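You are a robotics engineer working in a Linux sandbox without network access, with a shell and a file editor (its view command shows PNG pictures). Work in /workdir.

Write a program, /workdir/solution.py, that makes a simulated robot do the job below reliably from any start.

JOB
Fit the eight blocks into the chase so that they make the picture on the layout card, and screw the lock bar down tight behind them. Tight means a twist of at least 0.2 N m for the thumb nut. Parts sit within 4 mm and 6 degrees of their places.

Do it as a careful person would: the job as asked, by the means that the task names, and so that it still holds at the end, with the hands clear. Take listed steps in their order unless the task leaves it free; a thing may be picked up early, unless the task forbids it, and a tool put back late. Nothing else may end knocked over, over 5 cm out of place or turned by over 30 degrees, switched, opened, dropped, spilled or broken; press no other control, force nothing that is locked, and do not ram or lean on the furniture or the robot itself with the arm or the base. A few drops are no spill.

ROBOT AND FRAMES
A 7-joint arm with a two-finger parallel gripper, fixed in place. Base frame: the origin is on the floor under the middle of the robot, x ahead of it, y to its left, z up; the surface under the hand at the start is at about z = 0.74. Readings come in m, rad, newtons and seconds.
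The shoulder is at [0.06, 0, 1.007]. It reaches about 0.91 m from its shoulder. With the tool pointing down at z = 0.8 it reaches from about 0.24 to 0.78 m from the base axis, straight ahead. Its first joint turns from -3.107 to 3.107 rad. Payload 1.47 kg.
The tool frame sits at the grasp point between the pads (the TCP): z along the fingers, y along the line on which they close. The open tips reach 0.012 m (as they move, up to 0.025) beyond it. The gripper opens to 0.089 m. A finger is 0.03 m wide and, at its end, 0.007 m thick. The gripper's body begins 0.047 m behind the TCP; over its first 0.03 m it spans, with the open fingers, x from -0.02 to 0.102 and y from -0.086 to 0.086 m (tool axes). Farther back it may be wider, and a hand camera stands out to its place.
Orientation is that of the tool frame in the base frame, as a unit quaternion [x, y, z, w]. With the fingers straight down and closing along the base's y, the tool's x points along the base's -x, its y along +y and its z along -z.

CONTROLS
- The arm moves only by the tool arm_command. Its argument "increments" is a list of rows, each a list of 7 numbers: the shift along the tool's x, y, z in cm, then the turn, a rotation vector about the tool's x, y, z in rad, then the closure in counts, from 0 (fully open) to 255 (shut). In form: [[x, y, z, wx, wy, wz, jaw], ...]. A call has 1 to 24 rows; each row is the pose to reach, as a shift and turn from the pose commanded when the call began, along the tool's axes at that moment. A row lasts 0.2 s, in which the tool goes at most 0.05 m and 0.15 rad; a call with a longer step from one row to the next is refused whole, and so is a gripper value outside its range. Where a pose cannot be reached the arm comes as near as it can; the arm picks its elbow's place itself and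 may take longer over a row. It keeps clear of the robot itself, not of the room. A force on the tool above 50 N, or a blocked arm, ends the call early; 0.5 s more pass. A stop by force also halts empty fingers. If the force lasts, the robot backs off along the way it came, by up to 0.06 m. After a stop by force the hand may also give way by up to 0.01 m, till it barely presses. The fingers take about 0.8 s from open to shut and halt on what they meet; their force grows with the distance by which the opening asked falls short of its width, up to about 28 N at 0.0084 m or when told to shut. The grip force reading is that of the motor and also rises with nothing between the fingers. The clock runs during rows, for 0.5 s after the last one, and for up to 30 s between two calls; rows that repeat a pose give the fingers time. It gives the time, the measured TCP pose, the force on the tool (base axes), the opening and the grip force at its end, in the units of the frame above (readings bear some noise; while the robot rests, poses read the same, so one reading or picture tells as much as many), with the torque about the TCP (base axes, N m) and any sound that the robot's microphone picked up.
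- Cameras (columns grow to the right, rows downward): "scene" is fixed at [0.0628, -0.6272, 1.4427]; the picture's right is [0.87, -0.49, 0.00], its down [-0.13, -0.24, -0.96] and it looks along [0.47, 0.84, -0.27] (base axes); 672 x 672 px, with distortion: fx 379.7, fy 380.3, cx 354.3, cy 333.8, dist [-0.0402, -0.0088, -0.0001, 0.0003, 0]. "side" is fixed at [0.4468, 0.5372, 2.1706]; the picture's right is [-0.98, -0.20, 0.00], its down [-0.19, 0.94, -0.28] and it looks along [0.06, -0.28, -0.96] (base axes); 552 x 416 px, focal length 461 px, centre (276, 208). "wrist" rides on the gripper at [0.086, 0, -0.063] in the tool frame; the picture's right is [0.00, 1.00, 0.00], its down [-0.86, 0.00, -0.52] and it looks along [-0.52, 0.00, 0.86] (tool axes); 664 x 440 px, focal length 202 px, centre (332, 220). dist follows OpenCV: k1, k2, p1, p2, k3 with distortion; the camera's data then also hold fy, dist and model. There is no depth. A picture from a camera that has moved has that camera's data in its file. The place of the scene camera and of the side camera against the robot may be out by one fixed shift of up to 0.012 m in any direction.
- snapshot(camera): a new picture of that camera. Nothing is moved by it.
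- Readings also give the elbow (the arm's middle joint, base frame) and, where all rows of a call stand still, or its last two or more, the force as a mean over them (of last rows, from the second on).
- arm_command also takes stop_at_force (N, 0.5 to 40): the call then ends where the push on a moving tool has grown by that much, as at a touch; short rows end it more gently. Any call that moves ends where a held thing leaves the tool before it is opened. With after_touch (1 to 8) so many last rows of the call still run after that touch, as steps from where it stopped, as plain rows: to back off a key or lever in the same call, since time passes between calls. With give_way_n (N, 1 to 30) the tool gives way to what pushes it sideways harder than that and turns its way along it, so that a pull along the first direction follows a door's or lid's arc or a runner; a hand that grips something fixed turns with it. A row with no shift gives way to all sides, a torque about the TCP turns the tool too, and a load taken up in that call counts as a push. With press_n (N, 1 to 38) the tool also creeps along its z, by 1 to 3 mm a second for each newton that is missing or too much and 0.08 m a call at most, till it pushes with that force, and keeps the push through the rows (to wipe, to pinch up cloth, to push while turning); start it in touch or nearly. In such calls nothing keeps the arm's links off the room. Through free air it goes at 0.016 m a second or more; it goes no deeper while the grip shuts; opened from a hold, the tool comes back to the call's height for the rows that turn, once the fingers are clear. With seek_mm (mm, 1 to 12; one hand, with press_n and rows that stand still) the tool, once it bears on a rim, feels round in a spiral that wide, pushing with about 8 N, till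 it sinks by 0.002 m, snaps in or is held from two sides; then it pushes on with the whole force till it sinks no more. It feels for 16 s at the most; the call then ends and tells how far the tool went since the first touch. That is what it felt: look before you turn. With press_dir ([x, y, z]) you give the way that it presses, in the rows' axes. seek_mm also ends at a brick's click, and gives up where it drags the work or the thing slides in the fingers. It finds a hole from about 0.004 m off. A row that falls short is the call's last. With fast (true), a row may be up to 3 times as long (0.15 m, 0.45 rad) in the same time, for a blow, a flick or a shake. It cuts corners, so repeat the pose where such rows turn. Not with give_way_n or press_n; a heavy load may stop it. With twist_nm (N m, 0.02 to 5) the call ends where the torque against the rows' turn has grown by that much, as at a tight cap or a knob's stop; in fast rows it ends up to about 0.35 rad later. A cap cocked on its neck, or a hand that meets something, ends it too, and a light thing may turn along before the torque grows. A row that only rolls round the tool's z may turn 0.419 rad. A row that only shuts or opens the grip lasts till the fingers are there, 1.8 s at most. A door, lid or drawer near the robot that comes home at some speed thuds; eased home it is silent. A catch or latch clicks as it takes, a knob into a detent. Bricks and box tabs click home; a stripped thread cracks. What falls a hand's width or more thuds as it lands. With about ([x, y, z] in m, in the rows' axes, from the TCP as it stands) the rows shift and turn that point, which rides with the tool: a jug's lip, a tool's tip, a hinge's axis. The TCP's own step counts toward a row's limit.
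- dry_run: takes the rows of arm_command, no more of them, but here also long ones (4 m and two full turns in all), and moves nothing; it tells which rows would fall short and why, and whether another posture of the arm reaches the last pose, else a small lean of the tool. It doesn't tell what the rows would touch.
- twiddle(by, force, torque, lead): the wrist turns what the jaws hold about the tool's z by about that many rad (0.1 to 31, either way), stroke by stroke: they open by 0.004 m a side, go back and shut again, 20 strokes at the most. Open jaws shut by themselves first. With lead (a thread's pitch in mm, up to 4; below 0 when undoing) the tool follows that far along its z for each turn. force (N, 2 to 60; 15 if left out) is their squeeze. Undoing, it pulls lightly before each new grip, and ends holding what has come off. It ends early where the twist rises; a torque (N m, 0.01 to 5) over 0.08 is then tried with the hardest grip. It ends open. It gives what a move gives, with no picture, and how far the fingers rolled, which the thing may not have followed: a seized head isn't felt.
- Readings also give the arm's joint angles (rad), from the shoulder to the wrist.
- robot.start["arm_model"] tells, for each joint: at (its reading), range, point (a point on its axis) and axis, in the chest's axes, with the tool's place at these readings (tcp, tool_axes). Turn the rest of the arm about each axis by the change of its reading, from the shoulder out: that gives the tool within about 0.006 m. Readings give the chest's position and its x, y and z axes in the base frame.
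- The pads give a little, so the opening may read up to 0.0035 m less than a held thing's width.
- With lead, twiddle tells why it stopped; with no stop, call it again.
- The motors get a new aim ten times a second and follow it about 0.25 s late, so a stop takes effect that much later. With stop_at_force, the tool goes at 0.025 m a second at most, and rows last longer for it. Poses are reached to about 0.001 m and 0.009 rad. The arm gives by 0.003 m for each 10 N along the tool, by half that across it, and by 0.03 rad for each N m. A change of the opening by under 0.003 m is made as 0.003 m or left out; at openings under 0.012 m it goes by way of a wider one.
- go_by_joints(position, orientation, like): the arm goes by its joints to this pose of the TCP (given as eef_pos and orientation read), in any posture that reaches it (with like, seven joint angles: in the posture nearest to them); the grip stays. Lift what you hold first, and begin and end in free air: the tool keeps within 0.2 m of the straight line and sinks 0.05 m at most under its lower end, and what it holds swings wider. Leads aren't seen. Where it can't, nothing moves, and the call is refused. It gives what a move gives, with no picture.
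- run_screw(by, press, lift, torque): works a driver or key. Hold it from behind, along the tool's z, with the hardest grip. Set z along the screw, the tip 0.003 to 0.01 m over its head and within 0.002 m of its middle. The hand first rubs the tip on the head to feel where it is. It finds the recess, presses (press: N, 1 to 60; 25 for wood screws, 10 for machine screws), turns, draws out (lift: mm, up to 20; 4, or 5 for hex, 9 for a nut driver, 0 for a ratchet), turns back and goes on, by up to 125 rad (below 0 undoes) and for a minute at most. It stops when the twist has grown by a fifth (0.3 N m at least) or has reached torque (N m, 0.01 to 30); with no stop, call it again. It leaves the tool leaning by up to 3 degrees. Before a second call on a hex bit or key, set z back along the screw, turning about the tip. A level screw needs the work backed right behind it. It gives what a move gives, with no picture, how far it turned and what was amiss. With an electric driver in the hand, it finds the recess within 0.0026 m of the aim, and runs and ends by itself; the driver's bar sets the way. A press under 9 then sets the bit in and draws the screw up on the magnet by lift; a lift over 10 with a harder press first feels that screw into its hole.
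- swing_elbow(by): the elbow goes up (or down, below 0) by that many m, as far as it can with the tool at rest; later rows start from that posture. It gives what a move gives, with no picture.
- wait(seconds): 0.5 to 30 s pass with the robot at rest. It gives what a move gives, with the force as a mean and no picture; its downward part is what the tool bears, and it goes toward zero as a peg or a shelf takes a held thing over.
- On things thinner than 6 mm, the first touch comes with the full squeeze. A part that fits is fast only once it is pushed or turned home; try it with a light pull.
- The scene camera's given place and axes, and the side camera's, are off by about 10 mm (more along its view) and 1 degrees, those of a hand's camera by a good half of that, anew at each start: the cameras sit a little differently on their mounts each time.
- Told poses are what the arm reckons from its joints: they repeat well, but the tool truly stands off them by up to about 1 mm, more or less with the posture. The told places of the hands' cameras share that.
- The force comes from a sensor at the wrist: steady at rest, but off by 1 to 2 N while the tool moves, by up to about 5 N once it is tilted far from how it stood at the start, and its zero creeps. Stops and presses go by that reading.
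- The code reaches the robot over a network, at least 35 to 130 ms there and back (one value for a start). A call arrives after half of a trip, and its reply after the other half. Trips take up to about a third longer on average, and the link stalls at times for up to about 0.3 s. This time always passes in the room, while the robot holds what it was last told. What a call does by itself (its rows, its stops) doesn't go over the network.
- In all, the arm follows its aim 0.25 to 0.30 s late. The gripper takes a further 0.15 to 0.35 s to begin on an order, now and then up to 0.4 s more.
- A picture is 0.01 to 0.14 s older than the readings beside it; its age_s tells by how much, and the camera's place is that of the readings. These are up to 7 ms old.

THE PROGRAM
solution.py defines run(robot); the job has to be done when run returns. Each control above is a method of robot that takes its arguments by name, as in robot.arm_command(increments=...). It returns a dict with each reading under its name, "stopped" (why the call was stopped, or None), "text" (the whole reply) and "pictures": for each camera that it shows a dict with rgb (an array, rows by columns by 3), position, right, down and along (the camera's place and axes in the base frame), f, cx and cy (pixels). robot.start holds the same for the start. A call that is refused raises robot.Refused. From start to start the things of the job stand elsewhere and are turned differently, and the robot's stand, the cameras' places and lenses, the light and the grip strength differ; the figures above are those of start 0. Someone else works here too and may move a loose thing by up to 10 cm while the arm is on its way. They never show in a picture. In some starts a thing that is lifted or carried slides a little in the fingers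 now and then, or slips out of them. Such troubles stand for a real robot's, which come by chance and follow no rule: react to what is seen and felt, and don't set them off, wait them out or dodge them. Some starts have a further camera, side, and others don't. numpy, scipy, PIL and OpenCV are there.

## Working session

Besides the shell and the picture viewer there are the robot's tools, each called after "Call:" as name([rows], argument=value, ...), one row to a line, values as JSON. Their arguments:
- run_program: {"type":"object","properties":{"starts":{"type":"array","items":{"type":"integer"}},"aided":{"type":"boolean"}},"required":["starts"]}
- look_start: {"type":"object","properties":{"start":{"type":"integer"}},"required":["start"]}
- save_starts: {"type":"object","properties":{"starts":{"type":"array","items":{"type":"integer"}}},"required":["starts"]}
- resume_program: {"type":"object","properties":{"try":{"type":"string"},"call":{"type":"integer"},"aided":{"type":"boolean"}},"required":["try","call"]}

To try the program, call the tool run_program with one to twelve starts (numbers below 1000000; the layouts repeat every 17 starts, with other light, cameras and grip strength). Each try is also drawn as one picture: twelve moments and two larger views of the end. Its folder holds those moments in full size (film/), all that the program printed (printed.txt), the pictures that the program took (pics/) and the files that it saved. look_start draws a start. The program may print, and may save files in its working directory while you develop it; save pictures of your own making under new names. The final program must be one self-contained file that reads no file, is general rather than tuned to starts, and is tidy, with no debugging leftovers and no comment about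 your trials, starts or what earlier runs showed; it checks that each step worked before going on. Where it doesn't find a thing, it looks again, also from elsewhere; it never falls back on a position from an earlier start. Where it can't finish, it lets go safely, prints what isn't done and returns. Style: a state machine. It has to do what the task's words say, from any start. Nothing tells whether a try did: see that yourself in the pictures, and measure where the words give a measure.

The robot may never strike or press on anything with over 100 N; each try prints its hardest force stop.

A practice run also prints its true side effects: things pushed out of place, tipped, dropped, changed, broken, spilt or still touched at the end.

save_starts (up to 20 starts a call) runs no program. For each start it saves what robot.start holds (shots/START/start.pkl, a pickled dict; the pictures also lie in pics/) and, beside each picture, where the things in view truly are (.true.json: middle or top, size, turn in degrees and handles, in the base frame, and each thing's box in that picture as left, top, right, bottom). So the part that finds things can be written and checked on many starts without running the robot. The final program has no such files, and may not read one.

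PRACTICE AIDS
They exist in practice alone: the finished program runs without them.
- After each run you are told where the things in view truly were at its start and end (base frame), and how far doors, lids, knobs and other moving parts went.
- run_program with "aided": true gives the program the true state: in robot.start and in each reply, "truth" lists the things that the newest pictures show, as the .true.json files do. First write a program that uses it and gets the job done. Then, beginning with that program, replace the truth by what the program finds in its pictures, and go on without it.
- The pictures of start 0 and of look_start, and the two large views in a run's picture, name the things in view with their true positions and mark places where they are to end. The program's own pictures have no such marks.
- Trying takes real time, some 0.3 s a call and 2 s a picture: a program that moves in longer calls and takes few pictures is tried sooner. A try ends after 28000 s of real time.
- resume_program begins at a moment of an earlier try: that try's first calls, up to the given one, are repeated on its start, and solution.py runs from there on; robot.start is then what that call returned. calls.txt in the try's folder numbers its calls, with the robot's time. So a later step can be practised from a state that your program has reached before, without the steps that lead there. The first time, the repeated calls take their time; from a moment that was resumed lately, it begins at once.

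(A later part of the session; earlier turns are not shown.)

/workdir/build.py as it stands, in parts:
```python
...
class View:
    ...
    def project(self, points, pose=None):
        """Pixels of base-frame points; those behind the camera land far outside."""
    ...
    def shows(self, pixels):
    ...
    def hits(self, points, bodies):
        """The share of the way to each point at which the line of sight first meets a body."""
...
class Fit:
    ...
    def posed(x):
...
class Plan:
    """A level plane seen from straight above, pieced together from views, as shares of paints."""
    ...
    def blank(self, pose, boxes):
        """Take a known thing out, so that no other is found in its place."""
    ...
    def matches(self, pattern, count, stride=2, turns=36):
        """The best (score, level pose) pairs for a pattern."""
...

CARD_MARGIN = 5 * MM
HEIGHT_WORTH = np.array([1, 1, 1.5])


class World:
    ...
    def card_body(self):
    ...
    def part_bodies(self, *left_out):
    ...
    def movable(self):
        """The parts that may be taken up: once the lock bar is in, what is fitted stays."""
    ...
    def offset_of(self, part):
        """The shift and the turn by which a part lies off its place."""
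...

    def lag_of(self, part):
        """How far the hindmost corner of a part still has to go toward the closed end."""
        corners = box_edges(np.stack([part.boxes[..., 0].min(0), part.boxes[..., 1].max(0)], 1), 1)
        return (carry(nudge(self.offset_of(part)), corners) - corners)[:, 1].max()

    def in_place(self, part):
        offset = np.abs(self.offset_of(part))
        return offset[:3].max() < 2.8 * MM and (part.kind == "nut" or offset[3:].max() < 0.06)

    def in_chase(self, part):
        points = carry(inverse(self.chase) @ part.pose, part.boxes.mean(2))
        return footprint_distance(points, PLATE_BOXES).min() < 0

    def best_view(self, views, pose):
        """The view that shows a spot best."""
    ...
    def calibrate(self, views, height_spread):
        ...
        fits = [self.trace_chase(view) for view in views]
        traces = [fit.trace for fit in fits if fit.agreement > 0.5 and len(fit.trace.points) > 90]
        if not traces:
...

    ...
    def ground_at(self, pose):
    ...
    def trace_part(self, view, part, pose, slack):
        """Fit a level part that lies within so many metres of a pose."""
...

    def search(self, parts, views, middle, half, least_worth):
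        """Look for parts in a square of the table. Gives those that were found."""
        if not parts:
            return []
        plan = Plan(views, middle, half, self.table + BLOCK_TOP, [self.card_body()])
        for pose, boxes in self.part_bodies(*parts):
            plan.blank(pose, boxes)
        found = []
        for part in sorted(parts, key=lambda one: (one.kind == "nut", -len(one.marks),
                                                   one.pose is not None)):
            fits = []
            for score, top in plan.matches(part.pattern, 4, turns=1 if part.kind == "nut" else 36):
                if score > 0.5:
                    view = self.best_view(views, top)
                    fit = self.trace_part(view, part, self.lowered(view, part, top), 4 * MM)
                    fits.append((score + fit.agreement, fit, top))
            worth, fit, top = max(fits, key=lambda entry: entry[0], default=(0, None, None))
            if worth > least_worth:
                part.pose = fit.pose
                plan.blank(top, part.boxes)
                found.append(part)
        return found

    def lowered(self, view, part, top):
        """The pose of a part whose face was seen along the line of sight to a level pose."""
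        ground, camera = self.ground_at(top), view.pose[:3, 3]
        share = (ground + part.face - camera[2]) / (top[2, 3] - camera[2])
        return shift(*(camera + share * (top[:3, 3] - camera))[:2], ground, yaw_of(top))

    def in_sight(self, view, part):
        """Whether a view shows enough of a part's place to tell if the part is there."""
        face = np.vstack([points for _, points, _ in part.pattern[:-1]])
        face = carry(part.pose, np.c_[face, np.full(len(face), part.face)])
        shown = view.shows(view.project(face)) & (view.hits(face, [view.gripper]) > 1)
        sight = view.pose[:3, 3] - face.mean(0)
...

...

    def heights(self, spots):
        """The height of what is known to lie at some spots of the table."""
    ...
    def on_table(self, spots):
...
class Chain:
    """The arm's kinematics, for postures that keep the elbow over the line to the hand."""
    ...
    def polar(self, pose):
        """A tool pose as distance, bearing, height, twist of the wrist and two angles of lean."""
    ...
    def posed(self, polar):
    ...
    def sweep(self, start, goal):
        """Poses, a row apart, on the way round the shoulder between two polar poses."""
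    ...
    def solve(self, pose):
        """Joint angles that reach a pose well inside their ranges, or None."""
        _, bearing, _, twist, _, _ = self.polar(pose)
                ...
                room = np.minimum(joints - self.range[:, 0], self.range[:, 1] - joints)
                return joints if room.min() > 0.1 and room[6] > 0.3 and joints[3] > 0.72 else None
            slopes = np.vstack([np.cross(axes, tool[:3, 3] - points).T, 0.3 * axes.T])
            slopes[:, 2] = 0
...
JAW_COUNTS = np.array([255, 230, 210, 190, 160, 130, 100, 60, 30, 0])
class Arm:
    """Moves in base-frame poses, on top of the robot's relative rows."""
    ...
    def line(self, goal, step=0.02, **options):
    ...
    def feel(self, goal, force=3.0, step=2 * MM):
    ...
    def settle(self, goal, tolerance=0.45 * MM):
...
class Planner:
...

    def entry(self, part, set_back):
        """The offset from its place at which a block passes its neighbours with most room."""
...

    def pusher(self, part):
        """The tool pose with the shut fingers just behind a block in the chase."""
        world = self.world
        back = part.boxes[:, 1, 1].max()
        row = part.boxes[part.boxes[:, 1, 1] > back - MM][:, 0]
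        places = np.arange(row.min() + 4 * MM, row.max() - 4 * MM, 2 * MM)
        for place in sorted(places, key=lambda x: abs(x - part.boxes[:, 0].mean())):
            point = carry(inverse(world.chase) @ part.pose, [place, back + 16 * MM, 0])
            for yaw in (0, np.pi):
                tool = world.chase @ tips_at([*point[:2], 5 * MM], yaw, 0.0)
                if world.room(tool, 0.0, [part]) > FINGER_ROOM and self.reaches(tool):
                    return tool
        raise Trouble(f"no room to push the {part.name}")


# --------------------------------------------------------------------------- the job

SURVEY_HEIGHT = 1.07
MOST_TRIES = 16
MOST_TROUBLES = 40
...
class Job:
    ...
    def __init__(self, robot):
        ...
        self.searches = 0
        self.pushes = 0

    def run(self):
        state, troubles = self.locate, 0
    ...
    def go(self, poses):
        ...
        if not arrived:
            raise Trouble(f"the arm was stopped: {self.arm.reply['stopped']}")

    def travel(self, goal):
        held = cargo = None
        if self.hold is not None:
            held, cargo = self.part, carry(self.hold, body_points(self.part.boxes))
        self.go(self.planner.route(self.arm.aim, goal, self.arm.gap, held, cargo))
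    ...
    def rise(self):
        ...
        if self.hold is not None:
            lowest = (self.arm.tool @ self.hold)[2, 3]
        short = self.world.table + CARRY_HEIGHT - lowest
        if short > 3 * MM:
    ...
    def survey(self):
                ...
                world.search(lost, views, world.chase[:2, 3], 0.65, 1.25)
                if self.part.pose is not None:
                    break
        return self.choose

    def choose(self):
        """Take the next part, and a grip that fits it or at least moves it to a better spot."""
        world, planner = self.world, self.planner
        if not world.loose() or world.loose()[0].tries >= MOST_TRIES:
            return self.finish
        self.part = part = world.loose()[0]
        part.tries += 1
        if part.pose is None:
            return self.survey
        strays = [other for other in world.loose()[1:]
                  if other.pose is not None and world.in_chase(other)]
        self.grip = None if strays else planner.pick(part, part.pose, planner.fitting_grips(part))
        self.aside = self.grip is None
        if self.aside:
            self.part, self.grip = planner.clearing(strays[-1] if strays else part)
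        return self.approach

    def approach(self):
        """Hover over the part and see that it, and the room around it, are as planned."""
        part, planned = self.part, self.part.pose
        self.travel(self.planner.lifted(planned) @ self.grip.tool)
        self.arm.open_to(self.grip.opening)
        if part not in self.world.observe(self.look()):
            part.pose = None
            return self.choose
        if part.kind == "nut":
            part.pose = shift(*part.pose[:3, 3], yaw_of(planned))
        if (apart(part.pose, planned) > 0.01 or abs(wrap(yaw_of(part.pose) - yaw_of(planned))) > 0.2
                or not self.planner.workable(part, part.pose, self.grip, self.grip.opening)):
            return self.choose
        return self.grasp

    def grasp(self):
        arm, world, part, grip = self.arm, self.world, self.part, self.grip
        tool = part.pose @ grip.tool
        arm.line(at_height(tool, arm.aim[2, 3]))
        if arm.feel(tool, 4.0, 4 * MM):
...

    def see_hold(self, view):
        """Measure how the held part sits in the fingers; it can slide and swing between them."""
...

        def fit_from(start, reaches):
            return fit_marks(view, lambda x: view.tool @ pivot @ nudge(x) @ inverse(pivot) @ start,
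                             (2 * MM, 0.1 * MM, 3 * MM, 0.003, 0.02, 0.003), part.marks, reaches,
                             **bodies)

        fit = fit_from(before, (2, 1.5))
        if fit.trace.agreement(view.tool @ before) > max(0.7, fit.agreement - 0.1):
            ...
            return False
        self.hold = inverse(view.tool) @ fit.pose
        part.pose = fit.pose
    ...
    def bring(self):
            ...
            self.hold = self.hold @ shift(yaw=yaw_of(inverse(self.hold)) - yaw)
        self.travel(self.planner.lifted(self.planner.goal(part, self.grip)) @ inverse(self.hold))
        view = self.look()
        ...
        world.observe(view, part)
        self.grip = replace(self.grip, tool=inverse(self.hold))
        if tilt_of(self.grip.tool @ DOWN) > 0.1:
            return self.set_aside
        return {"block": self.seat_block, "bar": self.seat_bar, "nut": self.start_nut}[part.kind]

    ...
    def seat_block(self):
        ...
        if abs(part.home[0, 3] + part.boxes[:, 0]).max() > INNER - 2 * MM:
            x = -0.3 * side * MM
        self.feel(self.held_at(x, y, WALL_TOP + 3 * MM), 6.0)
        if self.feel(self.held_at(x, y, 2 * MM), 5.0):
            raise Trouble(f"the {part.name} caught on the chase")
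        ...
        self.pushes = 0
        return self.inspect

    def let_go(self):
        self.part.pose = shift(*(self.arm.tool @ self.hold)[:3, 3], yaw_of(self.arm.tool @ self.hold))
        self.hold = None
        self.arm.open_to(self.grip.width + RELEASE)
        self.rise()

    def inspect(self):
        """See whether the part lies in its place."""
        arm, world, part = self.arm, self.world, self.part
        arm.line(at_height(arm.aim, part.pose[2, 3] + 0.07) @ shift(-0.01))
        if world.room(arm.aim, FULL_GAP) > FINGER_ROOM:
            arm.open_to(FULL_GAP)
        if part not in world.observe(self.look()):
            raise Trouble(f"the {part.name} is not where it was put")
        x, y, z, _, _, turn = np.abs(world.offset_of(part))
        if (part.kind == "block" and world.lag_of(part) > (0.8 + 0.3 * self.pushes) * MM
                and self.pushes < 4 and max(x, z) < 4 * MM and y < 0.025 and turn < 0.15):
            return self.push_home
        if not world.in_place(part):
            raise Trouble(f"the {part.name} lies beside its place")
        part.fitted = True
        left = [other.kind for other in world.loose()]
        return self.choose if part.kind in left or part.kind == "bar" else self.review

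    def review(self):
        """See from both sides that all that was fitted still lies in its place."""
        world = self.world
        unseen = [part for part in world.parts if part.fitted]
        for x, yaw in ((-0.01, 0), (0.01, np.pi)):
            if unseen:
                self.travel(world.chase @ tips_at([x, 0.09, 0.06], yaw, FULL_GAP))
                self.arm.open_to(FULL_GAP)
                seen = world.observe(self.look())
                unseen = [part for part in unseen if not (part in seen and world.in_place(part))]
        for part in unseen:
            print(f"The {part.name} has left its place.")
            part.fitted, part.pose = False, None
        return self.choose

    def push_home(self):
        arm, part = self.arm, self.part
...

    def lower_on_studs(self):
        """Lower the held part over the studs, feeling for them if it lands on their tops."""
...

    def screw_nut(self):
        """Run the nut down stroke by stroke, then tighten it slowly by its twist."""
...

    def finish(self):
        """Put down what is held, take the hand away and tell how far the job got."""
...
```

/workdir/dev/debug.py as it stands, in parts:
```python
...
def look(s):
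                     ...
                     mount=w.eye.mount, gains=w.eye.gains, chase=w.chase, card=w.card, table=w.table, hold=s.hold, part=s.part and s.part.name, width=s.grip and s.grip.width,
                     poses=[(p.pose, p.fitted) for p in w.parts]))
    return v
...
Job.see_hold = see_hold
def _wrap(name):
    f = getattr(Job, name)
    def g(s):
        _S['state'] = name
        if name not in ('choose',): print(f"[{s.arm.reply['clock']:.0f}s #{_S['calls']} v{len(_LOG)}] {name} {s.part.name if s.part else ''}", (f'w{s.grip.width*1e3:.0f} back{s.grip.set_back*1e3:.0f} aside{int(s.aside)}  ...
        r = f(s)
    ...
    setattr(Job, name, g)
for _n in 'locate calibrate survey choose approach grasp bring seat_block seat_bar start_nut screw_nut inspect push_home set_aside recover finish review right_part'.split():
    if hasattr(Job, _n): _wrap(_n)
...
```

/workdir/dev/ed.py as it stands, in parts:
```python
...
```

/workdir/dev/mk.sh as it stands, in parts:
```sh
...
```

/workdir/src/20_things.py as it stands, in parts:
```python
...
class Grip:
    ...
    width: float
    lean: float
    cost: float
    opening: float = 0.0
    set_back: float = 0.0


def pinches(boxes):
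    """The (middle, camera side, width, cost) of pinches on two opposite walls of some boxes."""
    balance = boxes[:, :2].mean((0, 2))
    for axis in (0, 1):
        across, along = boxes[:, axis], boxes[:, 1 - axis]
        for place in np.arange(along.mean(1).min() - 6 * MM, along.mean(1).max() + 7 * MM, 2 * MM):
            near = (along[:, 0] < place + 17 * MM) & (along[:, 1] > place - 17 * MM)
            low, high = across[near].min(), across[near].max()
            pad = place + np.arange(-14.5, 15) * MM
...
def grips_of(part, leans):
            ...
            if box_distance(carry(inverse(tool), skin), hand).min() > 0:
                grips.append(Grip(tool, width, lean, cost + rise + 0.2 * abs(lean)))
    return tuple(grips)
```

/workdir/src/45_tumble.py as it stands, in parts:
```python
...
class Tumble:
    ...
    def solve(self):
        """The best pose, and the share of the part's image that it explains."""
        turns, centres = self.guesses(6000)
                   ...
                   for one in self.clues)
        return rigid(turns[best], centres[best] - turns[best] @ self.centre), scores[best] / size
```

View /workdir/view/a.png

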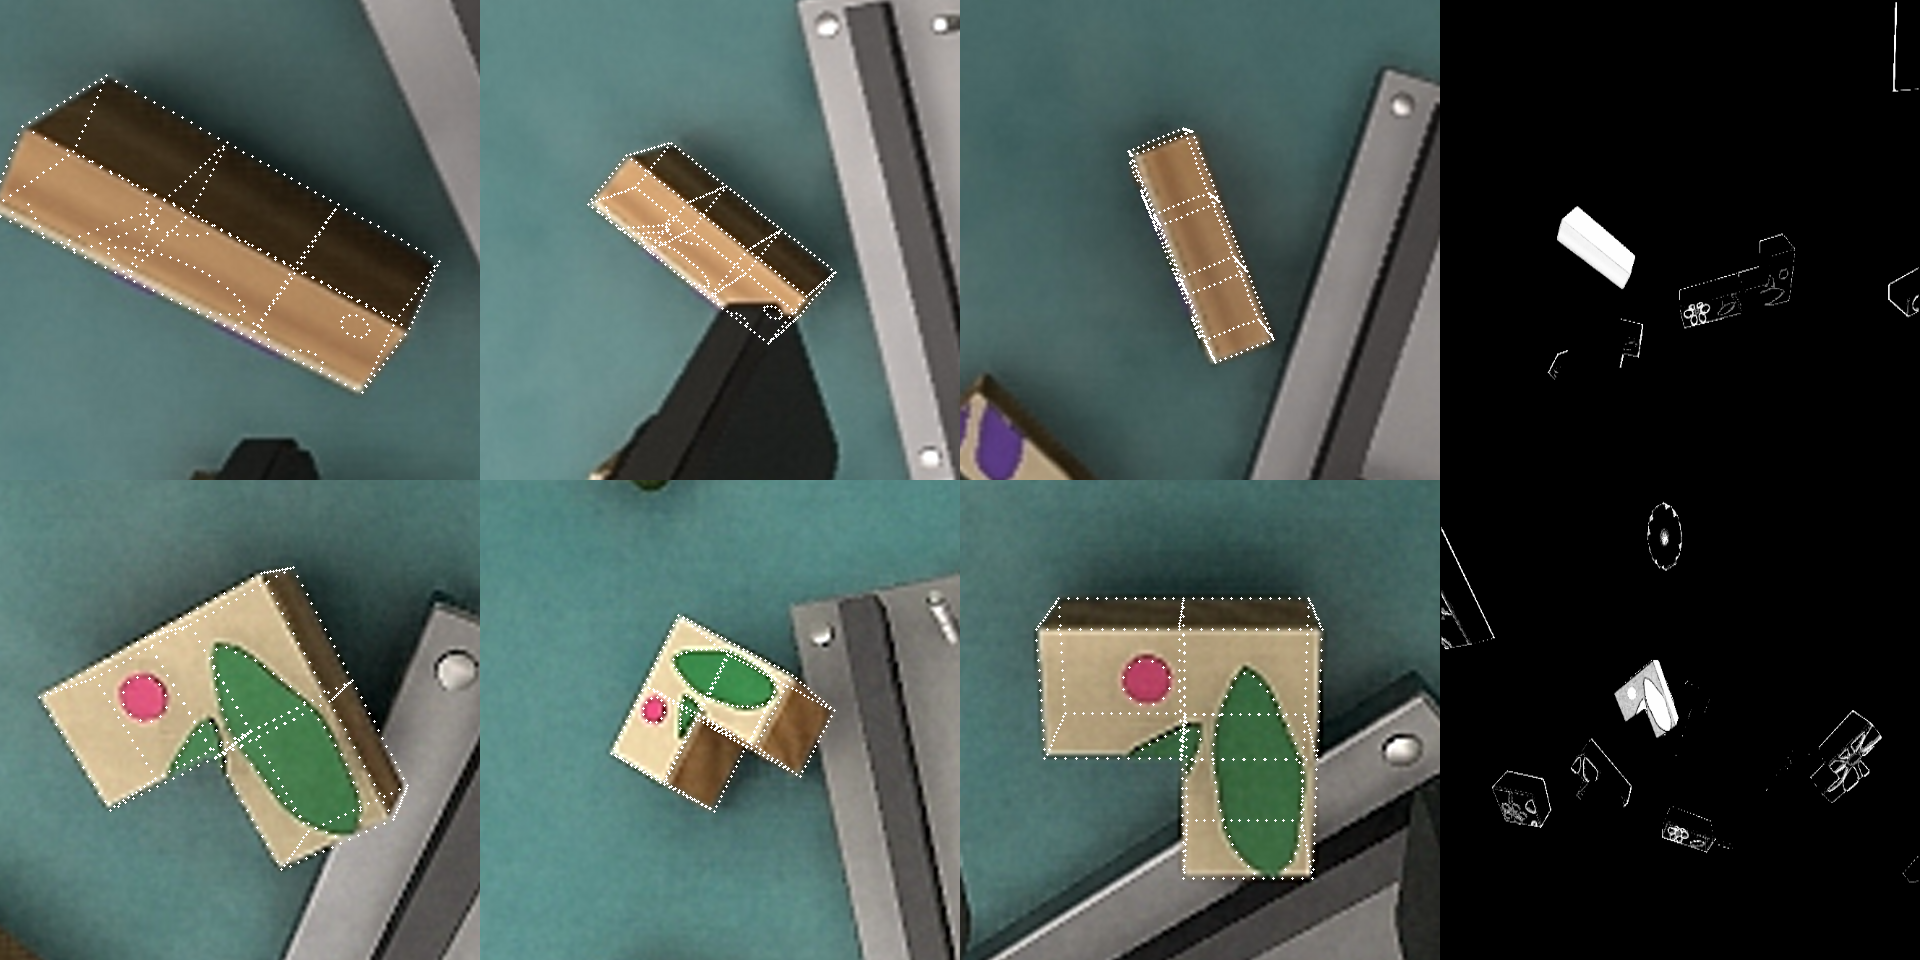

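```bash
cd /workdir/dev && python3 - <<'E'
from ed import *
U='/workdir/src/45_tumble.py'
sub(T,"    lean: float\n","")
sub(T,"Grip(tool, width, lean, cost","Grip(tool, width, cost")
sub(T,'''    set_back: float = 0.0

''','''    set_back: float = 0.0

    @property
    def lean(self):
        return np.arctan2(-self.tool[2, 0], -self.tool[2, 2])

    @property
    def yaw(self):
        return np.arctan2(self.tool[0, 1], -self.tool[1, 1])

''')
# ---- world
cut(W,'    def lag_of(','    def in_chase(','''    def lag_of(self, part):
        """How far the hindmost corner of a part still has to go toward the closed end."""
        return (carry(nudge(self.offset_of(part)), part.corners) - part.corners)[:, 1].max()

    def in_place(self, part):
        offset = np.abs(self.offset_of(part))
        turn = tilt_of(part.pose) / 2 if part.kind == "nut" else offset[3:].max()
        return offset[:3].max() < 2.8 * MM and turn < 0.06

    def on_stud(self, part):
        x, y, z = np.abs(self.offset_of(part)[:3])
        return part.kind == "nut" and max(x, y, z / 2) < 4 * MM and tilt_of(part.pose) < 0.2

''')
cut(W,'    def search(','    def lowered(','''    def search(self, parts, views, middle, half, least_worth):
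        """Look for level parts in a square of the table. Gives those that were found."""
        if not parts:
            return []
        plan = Plan(views, middle, half, self.table + BLOCK_TOP, [self.card_body()])
        for pose, boxes in self.part_bodies(*parts):
            plan.blank(pose, boxes)
        found = []
        for part in sorted(parts, key=lambda one: (one.kind == "nut", -len(one.marks))):
            fits = []
            for score, top in plan.matches(part.pattern, 4, turns=1 if part.kind == "nut" else 36):
                if score > 0.5:
                    view = self.best_view(views, top)
                    owner = self.owner(part, [one for one in parts if one not in found], top)
                    fit = self.trace_part(view, owner, self.lowered(view, part, top), 4 * MM)
                    fits.append((score + fit.agreement, owner, fit.pose, top))
            worth, owner, pose, top = max(fits, key=lambda entry: entry[0], default=[0] * 4)
            if worth > least_worth and (owner.pose is None or apart(owner.pose, pose) < 0.13):
                owner.found_at(pose)
                plan.blank(top, part.boxes)
                found.append(owner)
        return found

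    @staticmethod
    def owner(part, sought, pose):
        """Which part a find is: as the nuts look alike, the one that was nearest, or is lost."""
        if part.kind != "nut":
            return part
        return min((one for one in sought if one.kind == "nut"),
                   key=lambda nut: 0.02 if nut.pose is None else apart(nut.pose, pose))

''')
cut(W,'        shown = view.shows(view.project(face))','    def heights(','''        covers = [view.gripper] + self.part_bodies(part)
        shown = view.shows(view.project(face)) & (view.hits(face, covers) > 0.98)
        sight = view.pose[:3, 3] - face.mean(0)
        distance = np.linalg.norm(sight)
        return shown.mean() > 0.6 and distance < 0.26 and sight[2] > 0.45 * distance

    def observe(self, view, left_out=None, forget=True):
        """Bring the places of the parts near the hand up to date. Gives those that were seen."""
        seen = []
        parts = [part for part in self.parts if part is not left_out and not part.tumbled]
        for part in parts:
            if part.pose is not None and self.in_sight(view, part):
                fits = [self.trace_part(view, part, part.pose, slack * MM) for slack in (1.5, 4)]
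                fit = max(fits, key=lambda one: one.agreement)
                if fit.agreement > 0.72:
                    part.pose = fit.pose
                    seen.append(part)
                elif forget and not part.fitted:
                    part.lose()
        unseen = [part for part in parts if part not in seen and not part.fitted]
        return seen + self.search(unseen, [view], view.tool[:2, 3], 0.16, 1.5)

    def adopt(self, part, pose, views):
        """Take over a pose that may be any way up; its edges tell whether the part is level."""
        part.found_at(pose)
        if tilt_of(pose) < 0.07 and abs(pose[2, 3] - self.ground_at(pose)) < 2.5 * MM:
            level = shift(*pose[:3, 3], yaw_of(pose))
            fit = self.trace_part(self.best_view(views, pose), part, level, 2 * MM)
            if fit.agreement > 0.72:
                part.pose = fit.pose
                return
        part.tumbled = not (self.in_place(part) or self.on_stud(part))

    # Room for the hand

    def room(self, tool, gap, left_out=(), cargo=None):
        """How far the hand, and the points of a cargo in its frame, stay from everything."""
        points = hand_points(round(gap / MM))
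        points = carry(tool, points if cargo is None else np.vstack([points, cargo]))
        least = min(AMPLE, HEIGHT_WORTH[2] * (points[:, 2].min() - self.table))
        if least < 0:
            return least
        card, boxes = self.card_body()
        least = min(least, box_distance(carry(inverse(card), points), boxes).min() - CARD_MARGIN)
        for pose, boxes in [(self.chase, CHASE_BOXES)] + self.part_bodies(*left_out):
            if apart(pose, tool) < 0.18 + np.abs(boxes).max():
                local = carry(inverse(pose), points)
                near = (local > boxes[..., 0].min(0) - AMPLE) & (local < boxes[..., 1].max(0) + AMPLE)
                least = box_distance(local[near.all(1)] * HEIGHT_WORTH,
                                     boxes * HEIGHT_WORTH[:, None]).min(initial=least)
        return least

''')
sub(W,"CARD_MARGIN = 5 * MM\n","CARD_MARGIN = 5 * MM\nAMPLE = 0.02\n")
sub(W,"if fit.agreement > 0.5 and len(fit.trace.points) > 90]","if fit.agreement > 0.5 and len(fit.trace.points) > 90]")
# ---- arm
sub(A,"""                return joints if room.min() > 0.1 and room[6] > 0.3 and joints[3] > 0.72 else None
""","""                easy = room.min() > 0.1 and room[6] > 0.3 and joints[3] > 0.72
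                return joints if easy and points[3:, 2].min() > TABLE + 0.115 else None
""")
sub(A,'''"""Joint angles that reach a pose well inside their ranges, or None."""''','''"""Joint angles that reach a pose with ease and keep the wrist off the table, or None."""''')
# ---- plan
cut(P,'LEANS = ','    def entry(','''SLIGHT_LEANS = (0.0, -0.15)
LEANS = (0.0, -0.2, 0.2, -0.35, 0.35, -0.5, 0.5)
ALL_LEANS = tuple(np.radians(np.arange(-165, 181, 15)))
LEAN_RANGE = np.radians([-62, 32])  # beyond it, the hand or its camera meets the table


def rest_tilt(part, grip):
    """The least tilt with which a held part can be put down; from a slight one it falls level."""
    tilts = ((0,) if part.kind == "nut" else (0, 15, -15, 30, -30)) + (90, -90, 180)
    return next(tilt for tilt in np.radians(tilts)
                if LEAN_RANGE[0] < wrap(grip.lean + tilt) < LEAN_RANGE[1])


def righting_grips(part, most_tilt=4.0):
    """Grips on a tumbled part; the nearer to upright they can bring it, the better."""
    tilts = [(grip, abs(rest_tilt(part, grip))) for grip in grips_of(part, ALL_LEANS)]
    return [replace(grip, cost=grip.cost + 0.3 * tilt) for grip, tilt in tilts if tilt < most_tilt]


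class Planner:
    """Chooses grips, spots and ways that the arm reaches and that touch nothing."""

    def __init__(self, world, chain):
        self.world, self.chain = world, chain
        self.chance = np.random.default_rng(0)

    def lifted(self, part, pose):
        return raised(pose, max(35 * MM, self.world.table + CARRY_HEIGHT - part.lowest(pose)))

    def hover(self, part, pose, grip):
        """The tool pose from which the fingers come down on a part, along their own faces."""
        tool = pose @ grip.tool
        way = np.array([0, 0, 1]) - tool[:3, 1] * tool[2, 1]
        return shift(*way / way[2] * (self.lifted(part, pose) - pose)[2, 3]) @ tool

    def reaches(self, tool):
        return abs(self.chain.polar(tool)[3]) < 2.7 and self.chain.solve(tool) is not None

    def workable(self, part, pose, grip, opening, left_out=()):
        """Whether the hand can come down on a part at a pose and work its fingers there."""
        tool, hover = pose @ grip.tool, self.hover(part, pose, grip)
        steps = [(tool, opening), (tool, (opening + grip.width) / 2), (tool, grip.width),
                 (between(tool, hover, 0.4), opening), (hover, opening)]
        return (all(self.world.room(*step, [part, *left_out]) > FINGER_ROOM for step in steps)
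                and self.reaches(tool) and self.reaches(hover))

    def goal(self, part, grip):
        return self.world.chase @ shift(y=grip.set_back) @ part.home

    def fitting_grips(self, part):
        """The grips with which a part can be put in its place."""
        if part.kind == "nut":
            return grips_of(part, (0.0,))
        grips = list(grips_of(part, SLIGHT_LEANS))
        if part.kind == "block":
            grips += [replace(grip, set_back=SET_BACK, cost=grip.cost + 0.02) for grip in grips]
        return [grip for grip in grips
                if self.workable(part, self.goal(part, grip), grip, grip.width + RELEASE)]

    def pick(self, part, pose, grips, left_out=()):
        """The best of some grips that can be taken on a part at a pose, with its opening.

        After several tries on a part, chance has a growing say, so that another grip is tried.
        """
        def effort(grip):
            _, _, _, twist, roll, pitch = self.chain.polar(pose @ grip.tool)
            return (grip.cost + 2 * MM * abs(twist) ** 1.5 + 0.15 * np.hypot(roll, pitch)
                    + 3 * MM * max(0, part.tries - 4) * self.chance.random())

        grips = sorted((grip for grip in grips
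                        if tilt_of(pose @ grip.tool @ DOWN) < 0.05 - LEAN_RANGE[0]), key=effort)
        for spare in (14 * MM, 8 * MM):
            for grip in grips:
                opening = min(grip.width + spare, FULL_GAP)
                if self.workable(part, pose, grip, opening, left_out):
                    return replace(grip, opening=opening)
        return None

    def clearing(self, part):
        """The part, or else a neighbour that keeps the fingers from it, with a grip to move it."""
        def grip_on(one, left_out=()):
            grips = righting_grips(one) if one.tumbled else grips_of(one, LEANS)
            return self.pick(one, one.pose, grips, left_out)

        near = [other for other in self.world.movable() if other.pose is not None
                and other is not part and apart(other.pose, part.pose) < 0.11]
        near.sort(key=lambda other: (other.fitted, apart(other.pose, part.pose)))
        in_the_way = (other for other in near if grip_on(part, [other]))
        for one in itertools.chain([part], in_the_way, near):
            grip = grip_on(one)
            if grip is not None:
                return one, grip
        raise Trouble(f"the fingers cannot get at the {part.name}")

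    def free_spots(self, part, near):
        """Spots of the open table that have room for a part, the nearest first."""
        world, size = self.world, np.abs(part.boxes[:, :2]).max()
        spots = world.chase[:2, 3] + lattice((-0.5, 0.5), (-0.5, 0.5), 0.02)
        spots = np.c_[spots, np.full(len(spots), world.table)]
        distance = np.linalg.norm((spots - self.chain.shoulder)[:, :2], axis=1)
        free = (0.33 < distance) & (distance < 0.62)
        free &= world.on_table(spots[:, None, :2] + disc(np.zeros(2), size + 0.04)).all(1)
        card, boxes = world.card_body()
        free &= box_distance(carry(inverse(card), spots), boxes).min(1) > size + 0.05
        for pose, boxes in world.part_bodies(part) + [(world.chase, PLATE_BOXES)]:
            free &= footprint_distance(carry(inverse(pose), spots), boxes) > size + 0.035
        return sorted(spots[free], key=lambda spot: np.linalg.norm(spot - near[:3, 3]))

    def parking(self, part, grip, near):
        """A pose in which a held part can be put down, and then be taken up in a better grip."""
        tilt = rest_tilt(part, grip)
        level = abs(tilt) < 1
        next_grips = (self.fitting_grips(part) or grips_of(part, LEANS) if level
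                      else righting_grips(part, abs(tilt) - 0.1))
        twists = sorted(np.linspace(-2.4, 2.4, 9), key=abs)
        for spot in self.free_spots(part, near)[::3]:
            bearing = self.chain.polar(shift(*spot) @ DOWN)[1]
            for twist in twists:
                place, turn = shift(*spot, bearing + twist), shift(yaw=-grip.yaw)
                pose = place @ nudge([0, 0, 0, 0, tilt, 0]) @ turn
                pose = raised(pose, spot[2] - part.lowest(pose))
                if (self.workable(part, pose, grip, grip.width + RELEASE)
                        and self.pick(part, place @ turn if level else pose, next_grips)):
                    return pose
        raise Trouble(f"no free spot for the {part.name}")

    def route(self, start, goal, gap, held=None, cargo=None):
        """Poses from a start to a goal; to get by things they pass higher or nearer the robot."""
        def room(pose):
            return self.world.room(pose, gap, [held], cargo)

        need = min(0.012, room(start) - 2 * MM, room(goal) - 2 * MM)
        first, last = self.chain.polar(start), self.chain.polar(goal)
        ways = [[first, last]]
        for lift, distance in itertools.product((0, 0.025, 0.06), (1, 0.55, 0.48, 0.41, 0.34)):
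            height = max(first[2], last[2]) + lift
            inner = [np.r_[min(distance, end[0]), end[1], height, end[3:]] for end in (first, last)]
            ways.append([first, *inner, last])
        for way in ways:
            poses = [pose for leg in zip(way, way[1:]) for pose in self.chain.sweep(*leg)]
            if all(room(pose) > need for pose in poses):
                return poses
        raise Trouble("no clear way for the hand")

    def lookouts(self, spot):
        """Tool poses, in the order of the wrist's twist, from which a spot is seen closely."""
        distance, bearing = self.chain.polar(shift(*spot) @ DOWN)[:2]
        for nearer in np.arange(0, 0.25, 0.03):
            tools = [self.chain.posed([max(distance - nearer, 0.26), bearing,
                                       self.world.table + 0.105, twist, 0, 0])
                     for twist in np.linspace(-2.1, 2.1, 15)]
            tools = [tool for tool in tools
                     if self.world.room(tool, FULL_GAP) > 0.015 and self.reaches(tool)]
            if len(tools) > 4:
                return tools
        raise Trouble("no room for a close look")

''')
cut(P,'    def pusher(',None,'''    def pusher(self, part):
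        """For a block that lags behind its place: the tool pose that has shut fingers behind it."""
        world = self.world
        x, y, z, _, _, turn = np.abs(world.offset_of(part))
        if not (part.kind == "block" and max(x, z) < 4 * MM and y < 0.025 and turn < 0.15
                and part.pushes < 4 and world.lag_of(part) > (0.8 + 0.2 * part.pushes) * MM):
            return None
        back = part.boxes[:, 1, 1].max()
        row = part.boxes[part.boxes[:, 1, 1] > back - MM][:, 0]
        places = np.arange(row.min() + 4 * MM, row.max() - 4 * MM, 2 * MM)
        for place in sorted(places, key=lambda x: abs(x - part.boxes[:, 0].mean())):
            point = carry(inverse(world.chase) @ part.pose, [place, back + 16 * MM, 0])
            for yaw in (0, np.pi):
                tool = world.chase @ tips_at([*point[:2], 5 * MM], yaw, 0.0)
                if world.room(tool, 0.0, [part]) > FINGER_ROOM and self.reaches(tool):
                    return tool
        return None
''')
sub(U,'''"""The best pose, and the share of the part's image that it explains."""''','''"""The best pose's gain, that gain as a share of the part's image, and the pose."""''')
sub(U,'''        return rigid(turns[best], centres[best] - turns[best] @ self.centre), scores[best] / size
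''','''        pose = rigid(turns[best], centres[best] - turns[best] @ self.centre)
        return scores[best], scores[best] / size, pose
''')
# ---- job
sub(J,"        self.pushes = 0\n\n    def run","        self.doubt = False\n\n    def run")
sub(J,'''            raise Trouble(f"the arm was stopped: {self.arm.reply['stopped']}")
''','''            raise Trouble(f"the arm was stopped: {self.arm.reply['stopped']}")
        miss = six_of(inverse(self.arm.tool) @ poses[-1])
        if np.abs(miss * [1, 1, 1, 0.1, 0.1, 0.1]).max() > 6 * MM:
            self.arm.aim = self.arm.tool
            raise Trouble("the arm fell short of its goal")
''')
sub(J,"carry(self.hold, body_points(self.part.boxes))","carry(self.hold, self.part.corners)")
sub(J,"            lowest = (self.arm.tool @ self.hold)[2, 3]\n","            lowest = min(lowest, self.part.lowest(self.arm.tool @ self.hold))\n")
cut(J,'''                if self.part.pose is not None:
                    break''','    def see_hold(','''                if self.part.pose is not None:
                    return self.choose
        spots, signs = likely_spots(world, [Clues(view, world) for view in views],
                                    world.chase[:2, 3], 0.6)
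        signs[np.linalg.norm(spots - self.chain.shoulder, axis=1) > 0.85] = 0
        if signs.max() > 0.3:
            self.part.trail = spots[signs.argmax(), :2]
        return self.choose

    def hunt(self):
        """Look closely, from several sides, for a lost part that may lie any way up."""
        arm, world, views = self.arm, self.world, []
        trail, self.part.trail = self.part.trail, None

        def view_from(tool):
            self.travel(tool)
            arm.open_to(FULL_GAP)
            views.append(self.look())
            world.observe(views[-1], self.part, forget=False)

        def turn_to(tool):
            return abs(self.chain.polar(tool)[3] - self.chain.polar(arm.aim)[3])

        def likeliest(clues):
            spots, signs = likely_spots(world, clues, trail, 0.14)
            signs = signs - 2 * np.linalg.norm(spots[:, :2] - trail, axis=1)
            return spots[signs.argmax(), :2]

        view_from(min(self.planner.lookouts(trail), key=turn_to))
        tools = self.planner.lookouts(likeliest([Clues(views[0], world)]))
        for tool in sorted([tools[0], tools[len(tools) // 2], tools[-1]], key=turn_to):
            view_from(tool)
        clues = [Clues(view, world) for view in views]
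        spot = likeliest(clues)
        finds = [(*Tumble(world, part, clues, spot).solve(), part)
                 for part in world.parts if part.pose is None]
        _, share, pose, part = max(finds, key=lambda find: find[0])
        if share > 0.15:
            self.part.trail = trail
            world.adopt(part, pose, views)
        return self.choose

    def choose(self):
        """Find what is lost and clear what is in the way; then go on with the next part."""
        world, planner, loose = self.world, self.planner, self.world.loose()
        if not loose:
            return self.review if self.doubt else self.finish
        self.part = part = loose[0]
        strays = [other for other in loose if other.pose is not None and not world.on_stud(other)
                  and (other.tumbled or other is not part and world.in_chase(other)
                       and not world.in_place(other))]
        if part.pose is not None and not strays:
            if planner.pusher(part) is not None:
                return self.push_home
            if world.in_place(part) and (part.tight or part.kind != "nut"):
                part.fitted = True
                self.doubt |= len(loose) == 1 or loose[1] is world.bar
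                return self.choose
        part.tries += 1
        if part.tries > MOST_TRIES:
            return self.finish
        for self.part in loose:
            if self.part.pose is None and self.part.trail is not None:
                return self.hunt
        self.part = part
        if part.pose is None:
            return self.survey
        if not strays and self.doubt:
            return self.review
        if not strays and world.on_stud(part):
            return self.reach_nut
        self.grip = None if strays else planner.pick(part, part.pose, planner.fitting_grips(part))
        self.aside = self.grip is None
        if self.aside:
            uppermost = max(strays, key=lambda one: one.pose[2, 3], default=part)
            self.part, self.grip = planner.clearing(uppermost)
        return self.approach

    def approach(self):
        """Hover over the part and see that it, and the room around it, are as planned."""
        part, planned = self.part, self.part.pose
        self.travel(self.planner.hover(part, planned, self.grip))
        self.arm.open_to(self.grip.opening)
        if part not in self.world.observe(self.look()) and not part.tumbled:
            part.lose()
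            return self.choose
        if part.kind == "nut" and not part.tumbled:
            part.pose = shift(*part.pose[:3, 3], yaw_of(planned))
        if (apart(part.pose, planned) > 0.01 or abs(wrap(yaw_of(part.pose) - yaw_of(planned))) > 0.2
                or not self.planner.workable(part, part.pose, self.grip, self.grip.opening)):
            return self.choose
        return self.grasp

    def grasp(self):
        arm, world, part, grip = self.arm, self.world, self.part, self.grip
        tool = part.pose @ grip.tool
        arm.line(self.planner.hover(part, part.pose, grip))
        if not arm.feel(tool, 4.0, 4 * MM):
            arm.settle(tool, 0.7 * MM)
        elif not part.tumbled or arm.tool[2, 3] > tool[2, 3] + 3 * MM:
            raise Trouble(f"the fingers met something on the way down to the {part.name}")
        if not part.tumbled:
            fit = world.trace_part(self.look(), part, part.pose, 2 * MM)
            if fit.agreement < 0.65 or apart(fit.pose, part.pose) > 2.5 * MM:
                raise Trouble(f"the {part.name} has been moved")
        arm.open_to(0)
        if abs(arm.gap - grip.width) > 3.5 * MM:
            raise Trouble(f"the fingers did not shut on the {part.name}")
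        if part.tumbled:
            part.pose = arm.tool @ inverse(grip.tool)
        else:
            part.pose = world.trace_part(self.look(), part, fit.pose, 2 * MM).pose
        part.fitted, part.tight, part.pushes = False, False, 0
        self.hold = inverse(arm.tool) @ part.pose
        arm.line(self.planner.lifted(part, part.pose) @ inverse(self.hold), 0.008)
        self.check_hold()
        return self.set_aside if self.aside else self.bring

''')
sub(J,"(2 * MM, 0.1 * MM, 3 * MM, 0.003, 0.02, 0.003), part.marks, reaches,\n                             **bodies)","(slide, 0.1 * MM, 3 * MM, 0.003, 0.02, 0.003), part.marks, reaches,\n                             **bodies)")
sub(J,"def fit_from(start, reaches):","def fit_from(start, slide, reaches):")
cut(J,"        fit = fit_from(before, (2, 1.5))","        self.hold = inverse(view.tool)",'''        fit = fit_from(before, 0.4 * MM, (3, 2, 1.5))
        if fit.agreement < 0.88:
            fits = [fit_from(pivot @ nudge([x, 0, z, 0, swing, 0]) @ inverse(pivot) @ before,
                             2 * MM, (6, 3, 1.5, 1.5))
                    for x in (0, -4 * MM, 4 * MM) for z in (0, 5 * MM) for swing in (0, -0.15, 0.15)]
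            best = max(fits, key=lambda one: one.agreement)
            fit = best if best.agreement > fit.agreement + 0.06 else fit
        if fit.agreement < 0.65:
            return False
''')
cut(J,"        self.travel(self.planner.lifted(self.planner.goal(part","        return {\"block\"",'''        goal = self.planner.lifted(part, self.planner.goal(part, self.grip))
        self.travel(goal @ inverse(self.hold))
        view = self.look()
        if not self.see_hold(view):
            return self.set_aside
        world.observe(view, part)
        if abs(replace(self.grip, tool=inverse(self.hold)).lean - self.grip.lean) > 0.1:
            return self.set_aside
''')
sub(J,'''            x = -0.3 * side * MM
        self.feel(self.held_at(x, y, WALL_TOP + 3 * MM), 6.0)
''','''            self.feel(self.held_at(-1.8 * side * MM, y, WALL_TOP + 3 * MM), 4.0)
            x = self.held_offset()[0]
''')
sub(J,"        self.pushes = 0\n        return self.inspect","        return self.inspect")
cut(J,"    def let_go(","    def lower_on_studs(",'''    def let_go(self):
        part, pose = self.part, self.arm.tool @ self.hold
        part.found_at(shift(*pose[:2, 3], part.lowest(pose), yaw_of(pose)))
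        self.hold = None
        self.arm.open_to(self.grip.width + RELEASE)
        self.rise()
        if tilt_of(pose) > 1:
            part.lose()
            self.arm.line(at_height(self.arm.aim, self.world.table + 0.12))

    def inspect(self):
        """See where the part has come to lie."""
        arm, world, part = self.arm, self.world, self.part
        arm.line(at_height(arm.aim, part.pose[2, 3] + 0.07) @ shift(-0.01))
        if world.room(arm.aim, FULL_GAP) > FINGER_ROOM:
            arm.open_to(FULL_GAP)
        if part not in world.observe(self.look()):
            raise Trouble(f"the {part.name} is not where it was put")
        return self.choose

    def review(self):
        """See, if need be from both sides, that all that was fitted still lies in its place."""
        world, self.doubt = self.world, False
        unseen = fitted = [part for part in world.parts if part.fitted]
        for x, yaw in ((-0.01, 0), (0.01, np.pi)):
            tool = world.chase @ tips_at([x, 0.09, 0.065], yaw, FULL_GAP)
            if unseen and self.planner.reaches(tool):
                self.travel(tool)
                self.arm.open_to(FULL_GAP)
                seen = world.observe(self.look())
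                unseen = [part for part in unseen if not (part in seen and world.in_place(part))]
        for part in fitted:
            if part in unseen:
                print(f"The {part.name} is no longer seen in its place.")
                part.lose()
            elif self.planner.pusher(part) is not None:
                part.fitted = False
        return self.choose

    def push_home(self):
        arm, part = self.arm, self.part
        tool = self.planner.pusher(part)
        part.pushes += 1
        arm.open_to(0)
        self.travel(raised(tool, 0.03))
        arm.settle(raised(tool, 0.021), 0.7 * MM)
        if self.feel(tool):
            raise Trouble(f"the fingers met something behind the {part.name}")
        self.slide([0, -self.world.lag_of(part) - 9 * MM, 0], 7.0)
        self.slide([0, 2 * MM, 0], 7.0)
        part.pose = self.world.chase @ part.home
        self.rise()
        arm.line(shift(*(part.pose - arm.aim)[:2, 3]) @ arm.aim)
        return self.inspect

''')
sub(J,'''    def screw_nut(self):''','''    def reach_nut(self):
        """Bring the open fingers round a nut that already sits on its stud."""
        tool = self.planner.twister(self.part, np.mean(self.planner.stroke(self.part)))
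        self.travel(raised(tool, 0.03))
        self.arm.open_to(NUT_WIDTH + RELEASE)
        if self.feel(tool, 4.0):
            raise Trouble(f"the fingers met something on the way down to the {self.part.name}")
        return self.screw_nut

    def screw_nut(self):''')
cut(J,"        self.grip = replace(self.grip, tool=inverse(self.hold))\n        spot","    def finish(",'''        self.aside = True
        self.grip = replace(self.grip, tool=inverse(self.hold))
        spot = self.planner.parking(part, self.grip, arm.tool)
        self.travel(self.planner.lifted(part, spot) @ self.grip.tool)
        view = self.look()
        part.pose = view.tool @ self.hold
        self.see_hold(view)
        self.world.observe(view, part)
        tool = spot @ inverse(self.hold)
        arm.line(raised(tool, 0.03))
        self.feel(raised(tool, -5 * MM), 4.0)
        self.let_go()
        return self.choose

    def recover(self):
        """Get clear. A held part is tried once more, then put down; any other is sought anew."""
        arm, part = self.arm, self.part
        if part is None:
            return self.locate
        self.doubt = True
        arm.work_fingers()
        if self.holding():
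            self.rise()
            again, self.aside = not self.aside, True
            return self.bring if again else self.set_aside
        if self.hold is not None:
            part.pose, self.hold = arm.tool @ self.hold, None
        if not part.fitted:
            part.lose()
        if arm.jaw == JAW_COUNTS[0] and arm.gap > 3 * MM:
            arm.open_to(arm.gap + RELEASE)
        way = np.array([0, 0, 1]) - arm.aim[:3, 1] * arm.aim[2, 1]
        short = max(0, self.world.table + 0.11 - arm.aim[2, 3])
        arm.line(shift(*way / way[2] * short) @ arm.aim, 0.008)
        return self.choose

''')
sub(J,"MOST_TRIES = 16","MOST_TRIES = 30")
sub(D,"review right_part","review hunt reach_nut")
sub(D,"poses=[(p.pose, p.fitted) for p in w.parts]))","poses=[(p.pose, p.fitted) for p in w.parts], tumbled=[p.tumbled for p in w.parts]))")
sub(D,"def _wrap(name):",'''_solve = Tumble.solve
def solve(s):
    r = _solve(s); t = [(np.round(np.array(t['centre'])*1e3), t.get('tilt', 0)) for t in (_S['truth'] or []) if t['name'] in s.part.name and np.linalg.norm(t['centre'][:2] - r[2][:2, 3]) < .15]
    print('    tumble', s.part.name, 'share %.2f' % r[1], 'tilt %.0f' % np.degrees(tilt_of(r[2])), carry(r[2], (s.part.corners.max(0) + s.part.corners.min(0)) / 2) * 1e3, 'true', *[x for y in t for x in y], 'chase', carry(inverse(s.world.chase), r[2][:3, 3]) * 1e3)
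    _LOG[-1].setdefault('finds', []).append((s.part.name, r)); return r
Tumble.solve = solve
def _wrap(name):''')
sub(D,"aside{int(s.aside)} {_mm(s.grip.tool@DOWN)}'","aside{int(s.aside)} tumbled{int(s.part.tumbled)} {s.grip.tool[:3,3]*1e3} yaw {s.grip.yaw*57.3:.0f} lean {s.grip.lean*57.3:.0f} tilt {tilt_of(s.arm.tool@DOWN)*57.3:.0f}'")
E
cat > drop.py <<'E'

# ---- practice: let parts fall on purpose, to exercise the recovery
_follow = Arm.follow; _D = dict(done={}, rng=None)
def follow(s, poses, **o):
    j = _S['job']
    if _S['state'] == 'bring' and j.hold is not None and len(poses) > 4 and _D['done'].get(j.part.name, 0) < (2 if j.part.kind == 'nut' else 1):
        if _D['rng'] is None: _D['rng'] = np.random.default_rng(int(abs(j.world.eye.mount[0, 3]) * 1e7))
        _D['done'][j.part.name] = _D['done'].get(j.part.name, 0) + 1
        d = np.array([min(footprint_distance(carry(inverse(p) @ T @ j.hold, j.part.corners), b).min() for p, b in j.world.part_bodies(j.part) + [(j.world.chase, WALL_BOXES)]) for T in poses[:-1]])
        w = (d < -0.002) + (.5 if j.part.kind == 'nut' else .02); k = _D['rng'].choice(len(w), p=w / w.sum())
        _follow(s, poses[:k] + [between(poses[max(k - 1, 0)], poses[k], _D['rng'].random())]); s.open_to(j.grip.width + .008); s.line(raised(s.aim, .03)); s.open_to(0); print('    DROP')
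        return False
    return _follow(s, poses, **o)
Arm.follow = follow
E
sed -i 's/^sub.*//' /dev/null; sh mk.sh dev/drop.py; cat > t9.py <<'E'
from lib import *
for run,i in (('016_start27',35),('016_start33',41)):
    V=load(run);v=V[i];w=v.w;p=v.part
    for u in V: u.eye=w.eye
    w.table_plan=Plan(V[:5],w.chase[:2,3],.65,w.table)
    pl=Planner(w,Chain(pickle.load(open('/workdir/shots/%d/start.pkl'%(int(run[-2:])%17),'rb'))))
    t=time.time()
    if i==35:
        p.pose=None;C=[Clues(u,w) for u in V[i:i+3]];w.adopt(p,Tumble(w,p,C,np.array([.413,.155])).solve()[2],V[i:i+3])
        q,g=pl.clearing(p);print(q.name,p.tumbled,g.lean,g.width,rest_tilt(q,g),pl.chain.solve(q.pose@g.tool),time.time()-t)
        s=pl.parking(q,g,v.tool);print(mm(s),pl.chain.solve(s@g.tool),time.time()-t)
    else:
        G=pl.fitting_grips(p);print(p.name,[(mm(g.tool)[:3],round(g.lean,2),round(g.yaw,1),g.set_back) for g in G],time.time()-t)
        for q in w.parts[:8]: q.pose=w.chase@q.home;q.fitted=True
        print(len(pl.fitting_grips(w.bar)));w.bar.pose=w.chase@w.bar.home
        print([np.degrees(pl.stroke(n)) for n in w.parts[9:]])
E
python3 t9.py
```

```text
long block True -1.0471975511965976 0.07760000000000002 0.0 [ 0.599  0.162  0.     2.544 -1.039  0.528 -0.936] 2.708754539489746sed: couldn't edit /dev/null: not a regular file
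Traceback (most recent call last):
  File "/workdir/dev/t9.py", line 11, in <module>
    s=pl.parking(q,g,v.tool);print(mm(s),pl.chain.solve(s@g.tool),time.time()-t)
  File "/workdir/build.py", line 1503, in parking
    raise Trouble(f"no free spot for the {part.name}")
lib.Trouble: no free spot for the long block
```

```bash
cd /workdir/dev && python3 - <<'E'
from ed import *
cut(P,'LEAN_RANGE =','class Planner','''MOST_LEAN = np.radians(64)


def rest_tilt(part, grip):
    """The least tilt with which a held part can be put down; from a slight one it falls level."""
    hand = hand_points(round(grip.width / MM))
    cargo = carry(inverse(grip.tool), part.corners)
    slight = (0,) if part.kind == "nut" else (0, 15, -15, 30, -30)
    for tilt in np.radians(slight + (90, -90, 180)):
        lean = wrap(grip.lean + tilt)
        up = -np.array([np.sin(lean), 0, np.cos(lean)])
        if abs(lean) < MOST_LEAN and (hand @ up).min() > (cargo @ up).min() + FINGER_ROOM:
            return tilt
    return np.inf


def righting_grips(part, most_tilt=4.0):
    """Grips on a tumbled part; the nearer to upright they can bring it, the better."""
    tilts = [(grip, abs(rest_tilt(part, grip))) for grip in grips_of(part, ALL_LEANS)]
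    return [replace(grip, cost=grip.cost + 0.3 * tilt) for grip, tilt in tilts if tilt < most_tilt]


''')
sub(P,'''        grips = sorted((grip for grip in grips
                        if tilt_of(pose @ grip.tool @ DOWN) < 0.05 - LEAN_RANGE[0]), key=effort)
''','''        grips = sorted((grip for grip in grips if tilt_of(pose @ grip.tool @ DOWN) < MOST_LEAN),
                       key=effort)
''')
sub(P,"        tilt = rest_tilt(part, grip)\n","        tilt = np.nan_to_num(rest_tilt(part, grip), posinf=0.0)\n")
E
python3 t9.py
```

```text
long block True -1.0471975511965976 0.07760000000000002 0.0 [ 0.608  0.16   0.     2.546 -1.034  0.531 -0.932] 2.821190595626831Traceback (most recent call last):
  File "/workdir/dev/t9.py", line 11, in <module>
    s=pl.parking(q,g,v.tool);print(mm(s),pl.chain.solve(s@g.tool),time.time()-t)
  File "/workdir/build.py", line 1509, in parking
    raise Trouble(f"no free spot for the {part.name}")
lib.Trouble: no free spot for the long block
```

```bash
cd /workdir/dev && sed -i 's/        s=pl.parking/        print(mm(g.tool),g.yaw,len(pl.free_spots(q,v.tool)),len(pl.fitting_grips(q)),Grip(tips_at([0,0,0],.5,.02,.3),0,0).yaw,Grip(tips_at([0,0,0],.5,.02,.3),0,0).lean);s=pl.parking/' t9.py; python3 t9.py 2>&1 | head -3
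```

```text
long block True -1.0471975511965976 0.07760000000000002 0.0 [ 0.608  0.16   0.     2.546 -1.034  0.531 -0.932] 2.8313324451446533
[ -0.  -14.1  23.9 -90.7 -90.7 -52.4] 1.5707963267948966 142 209 0.5 0.3
Traceback (most recent call last):
```

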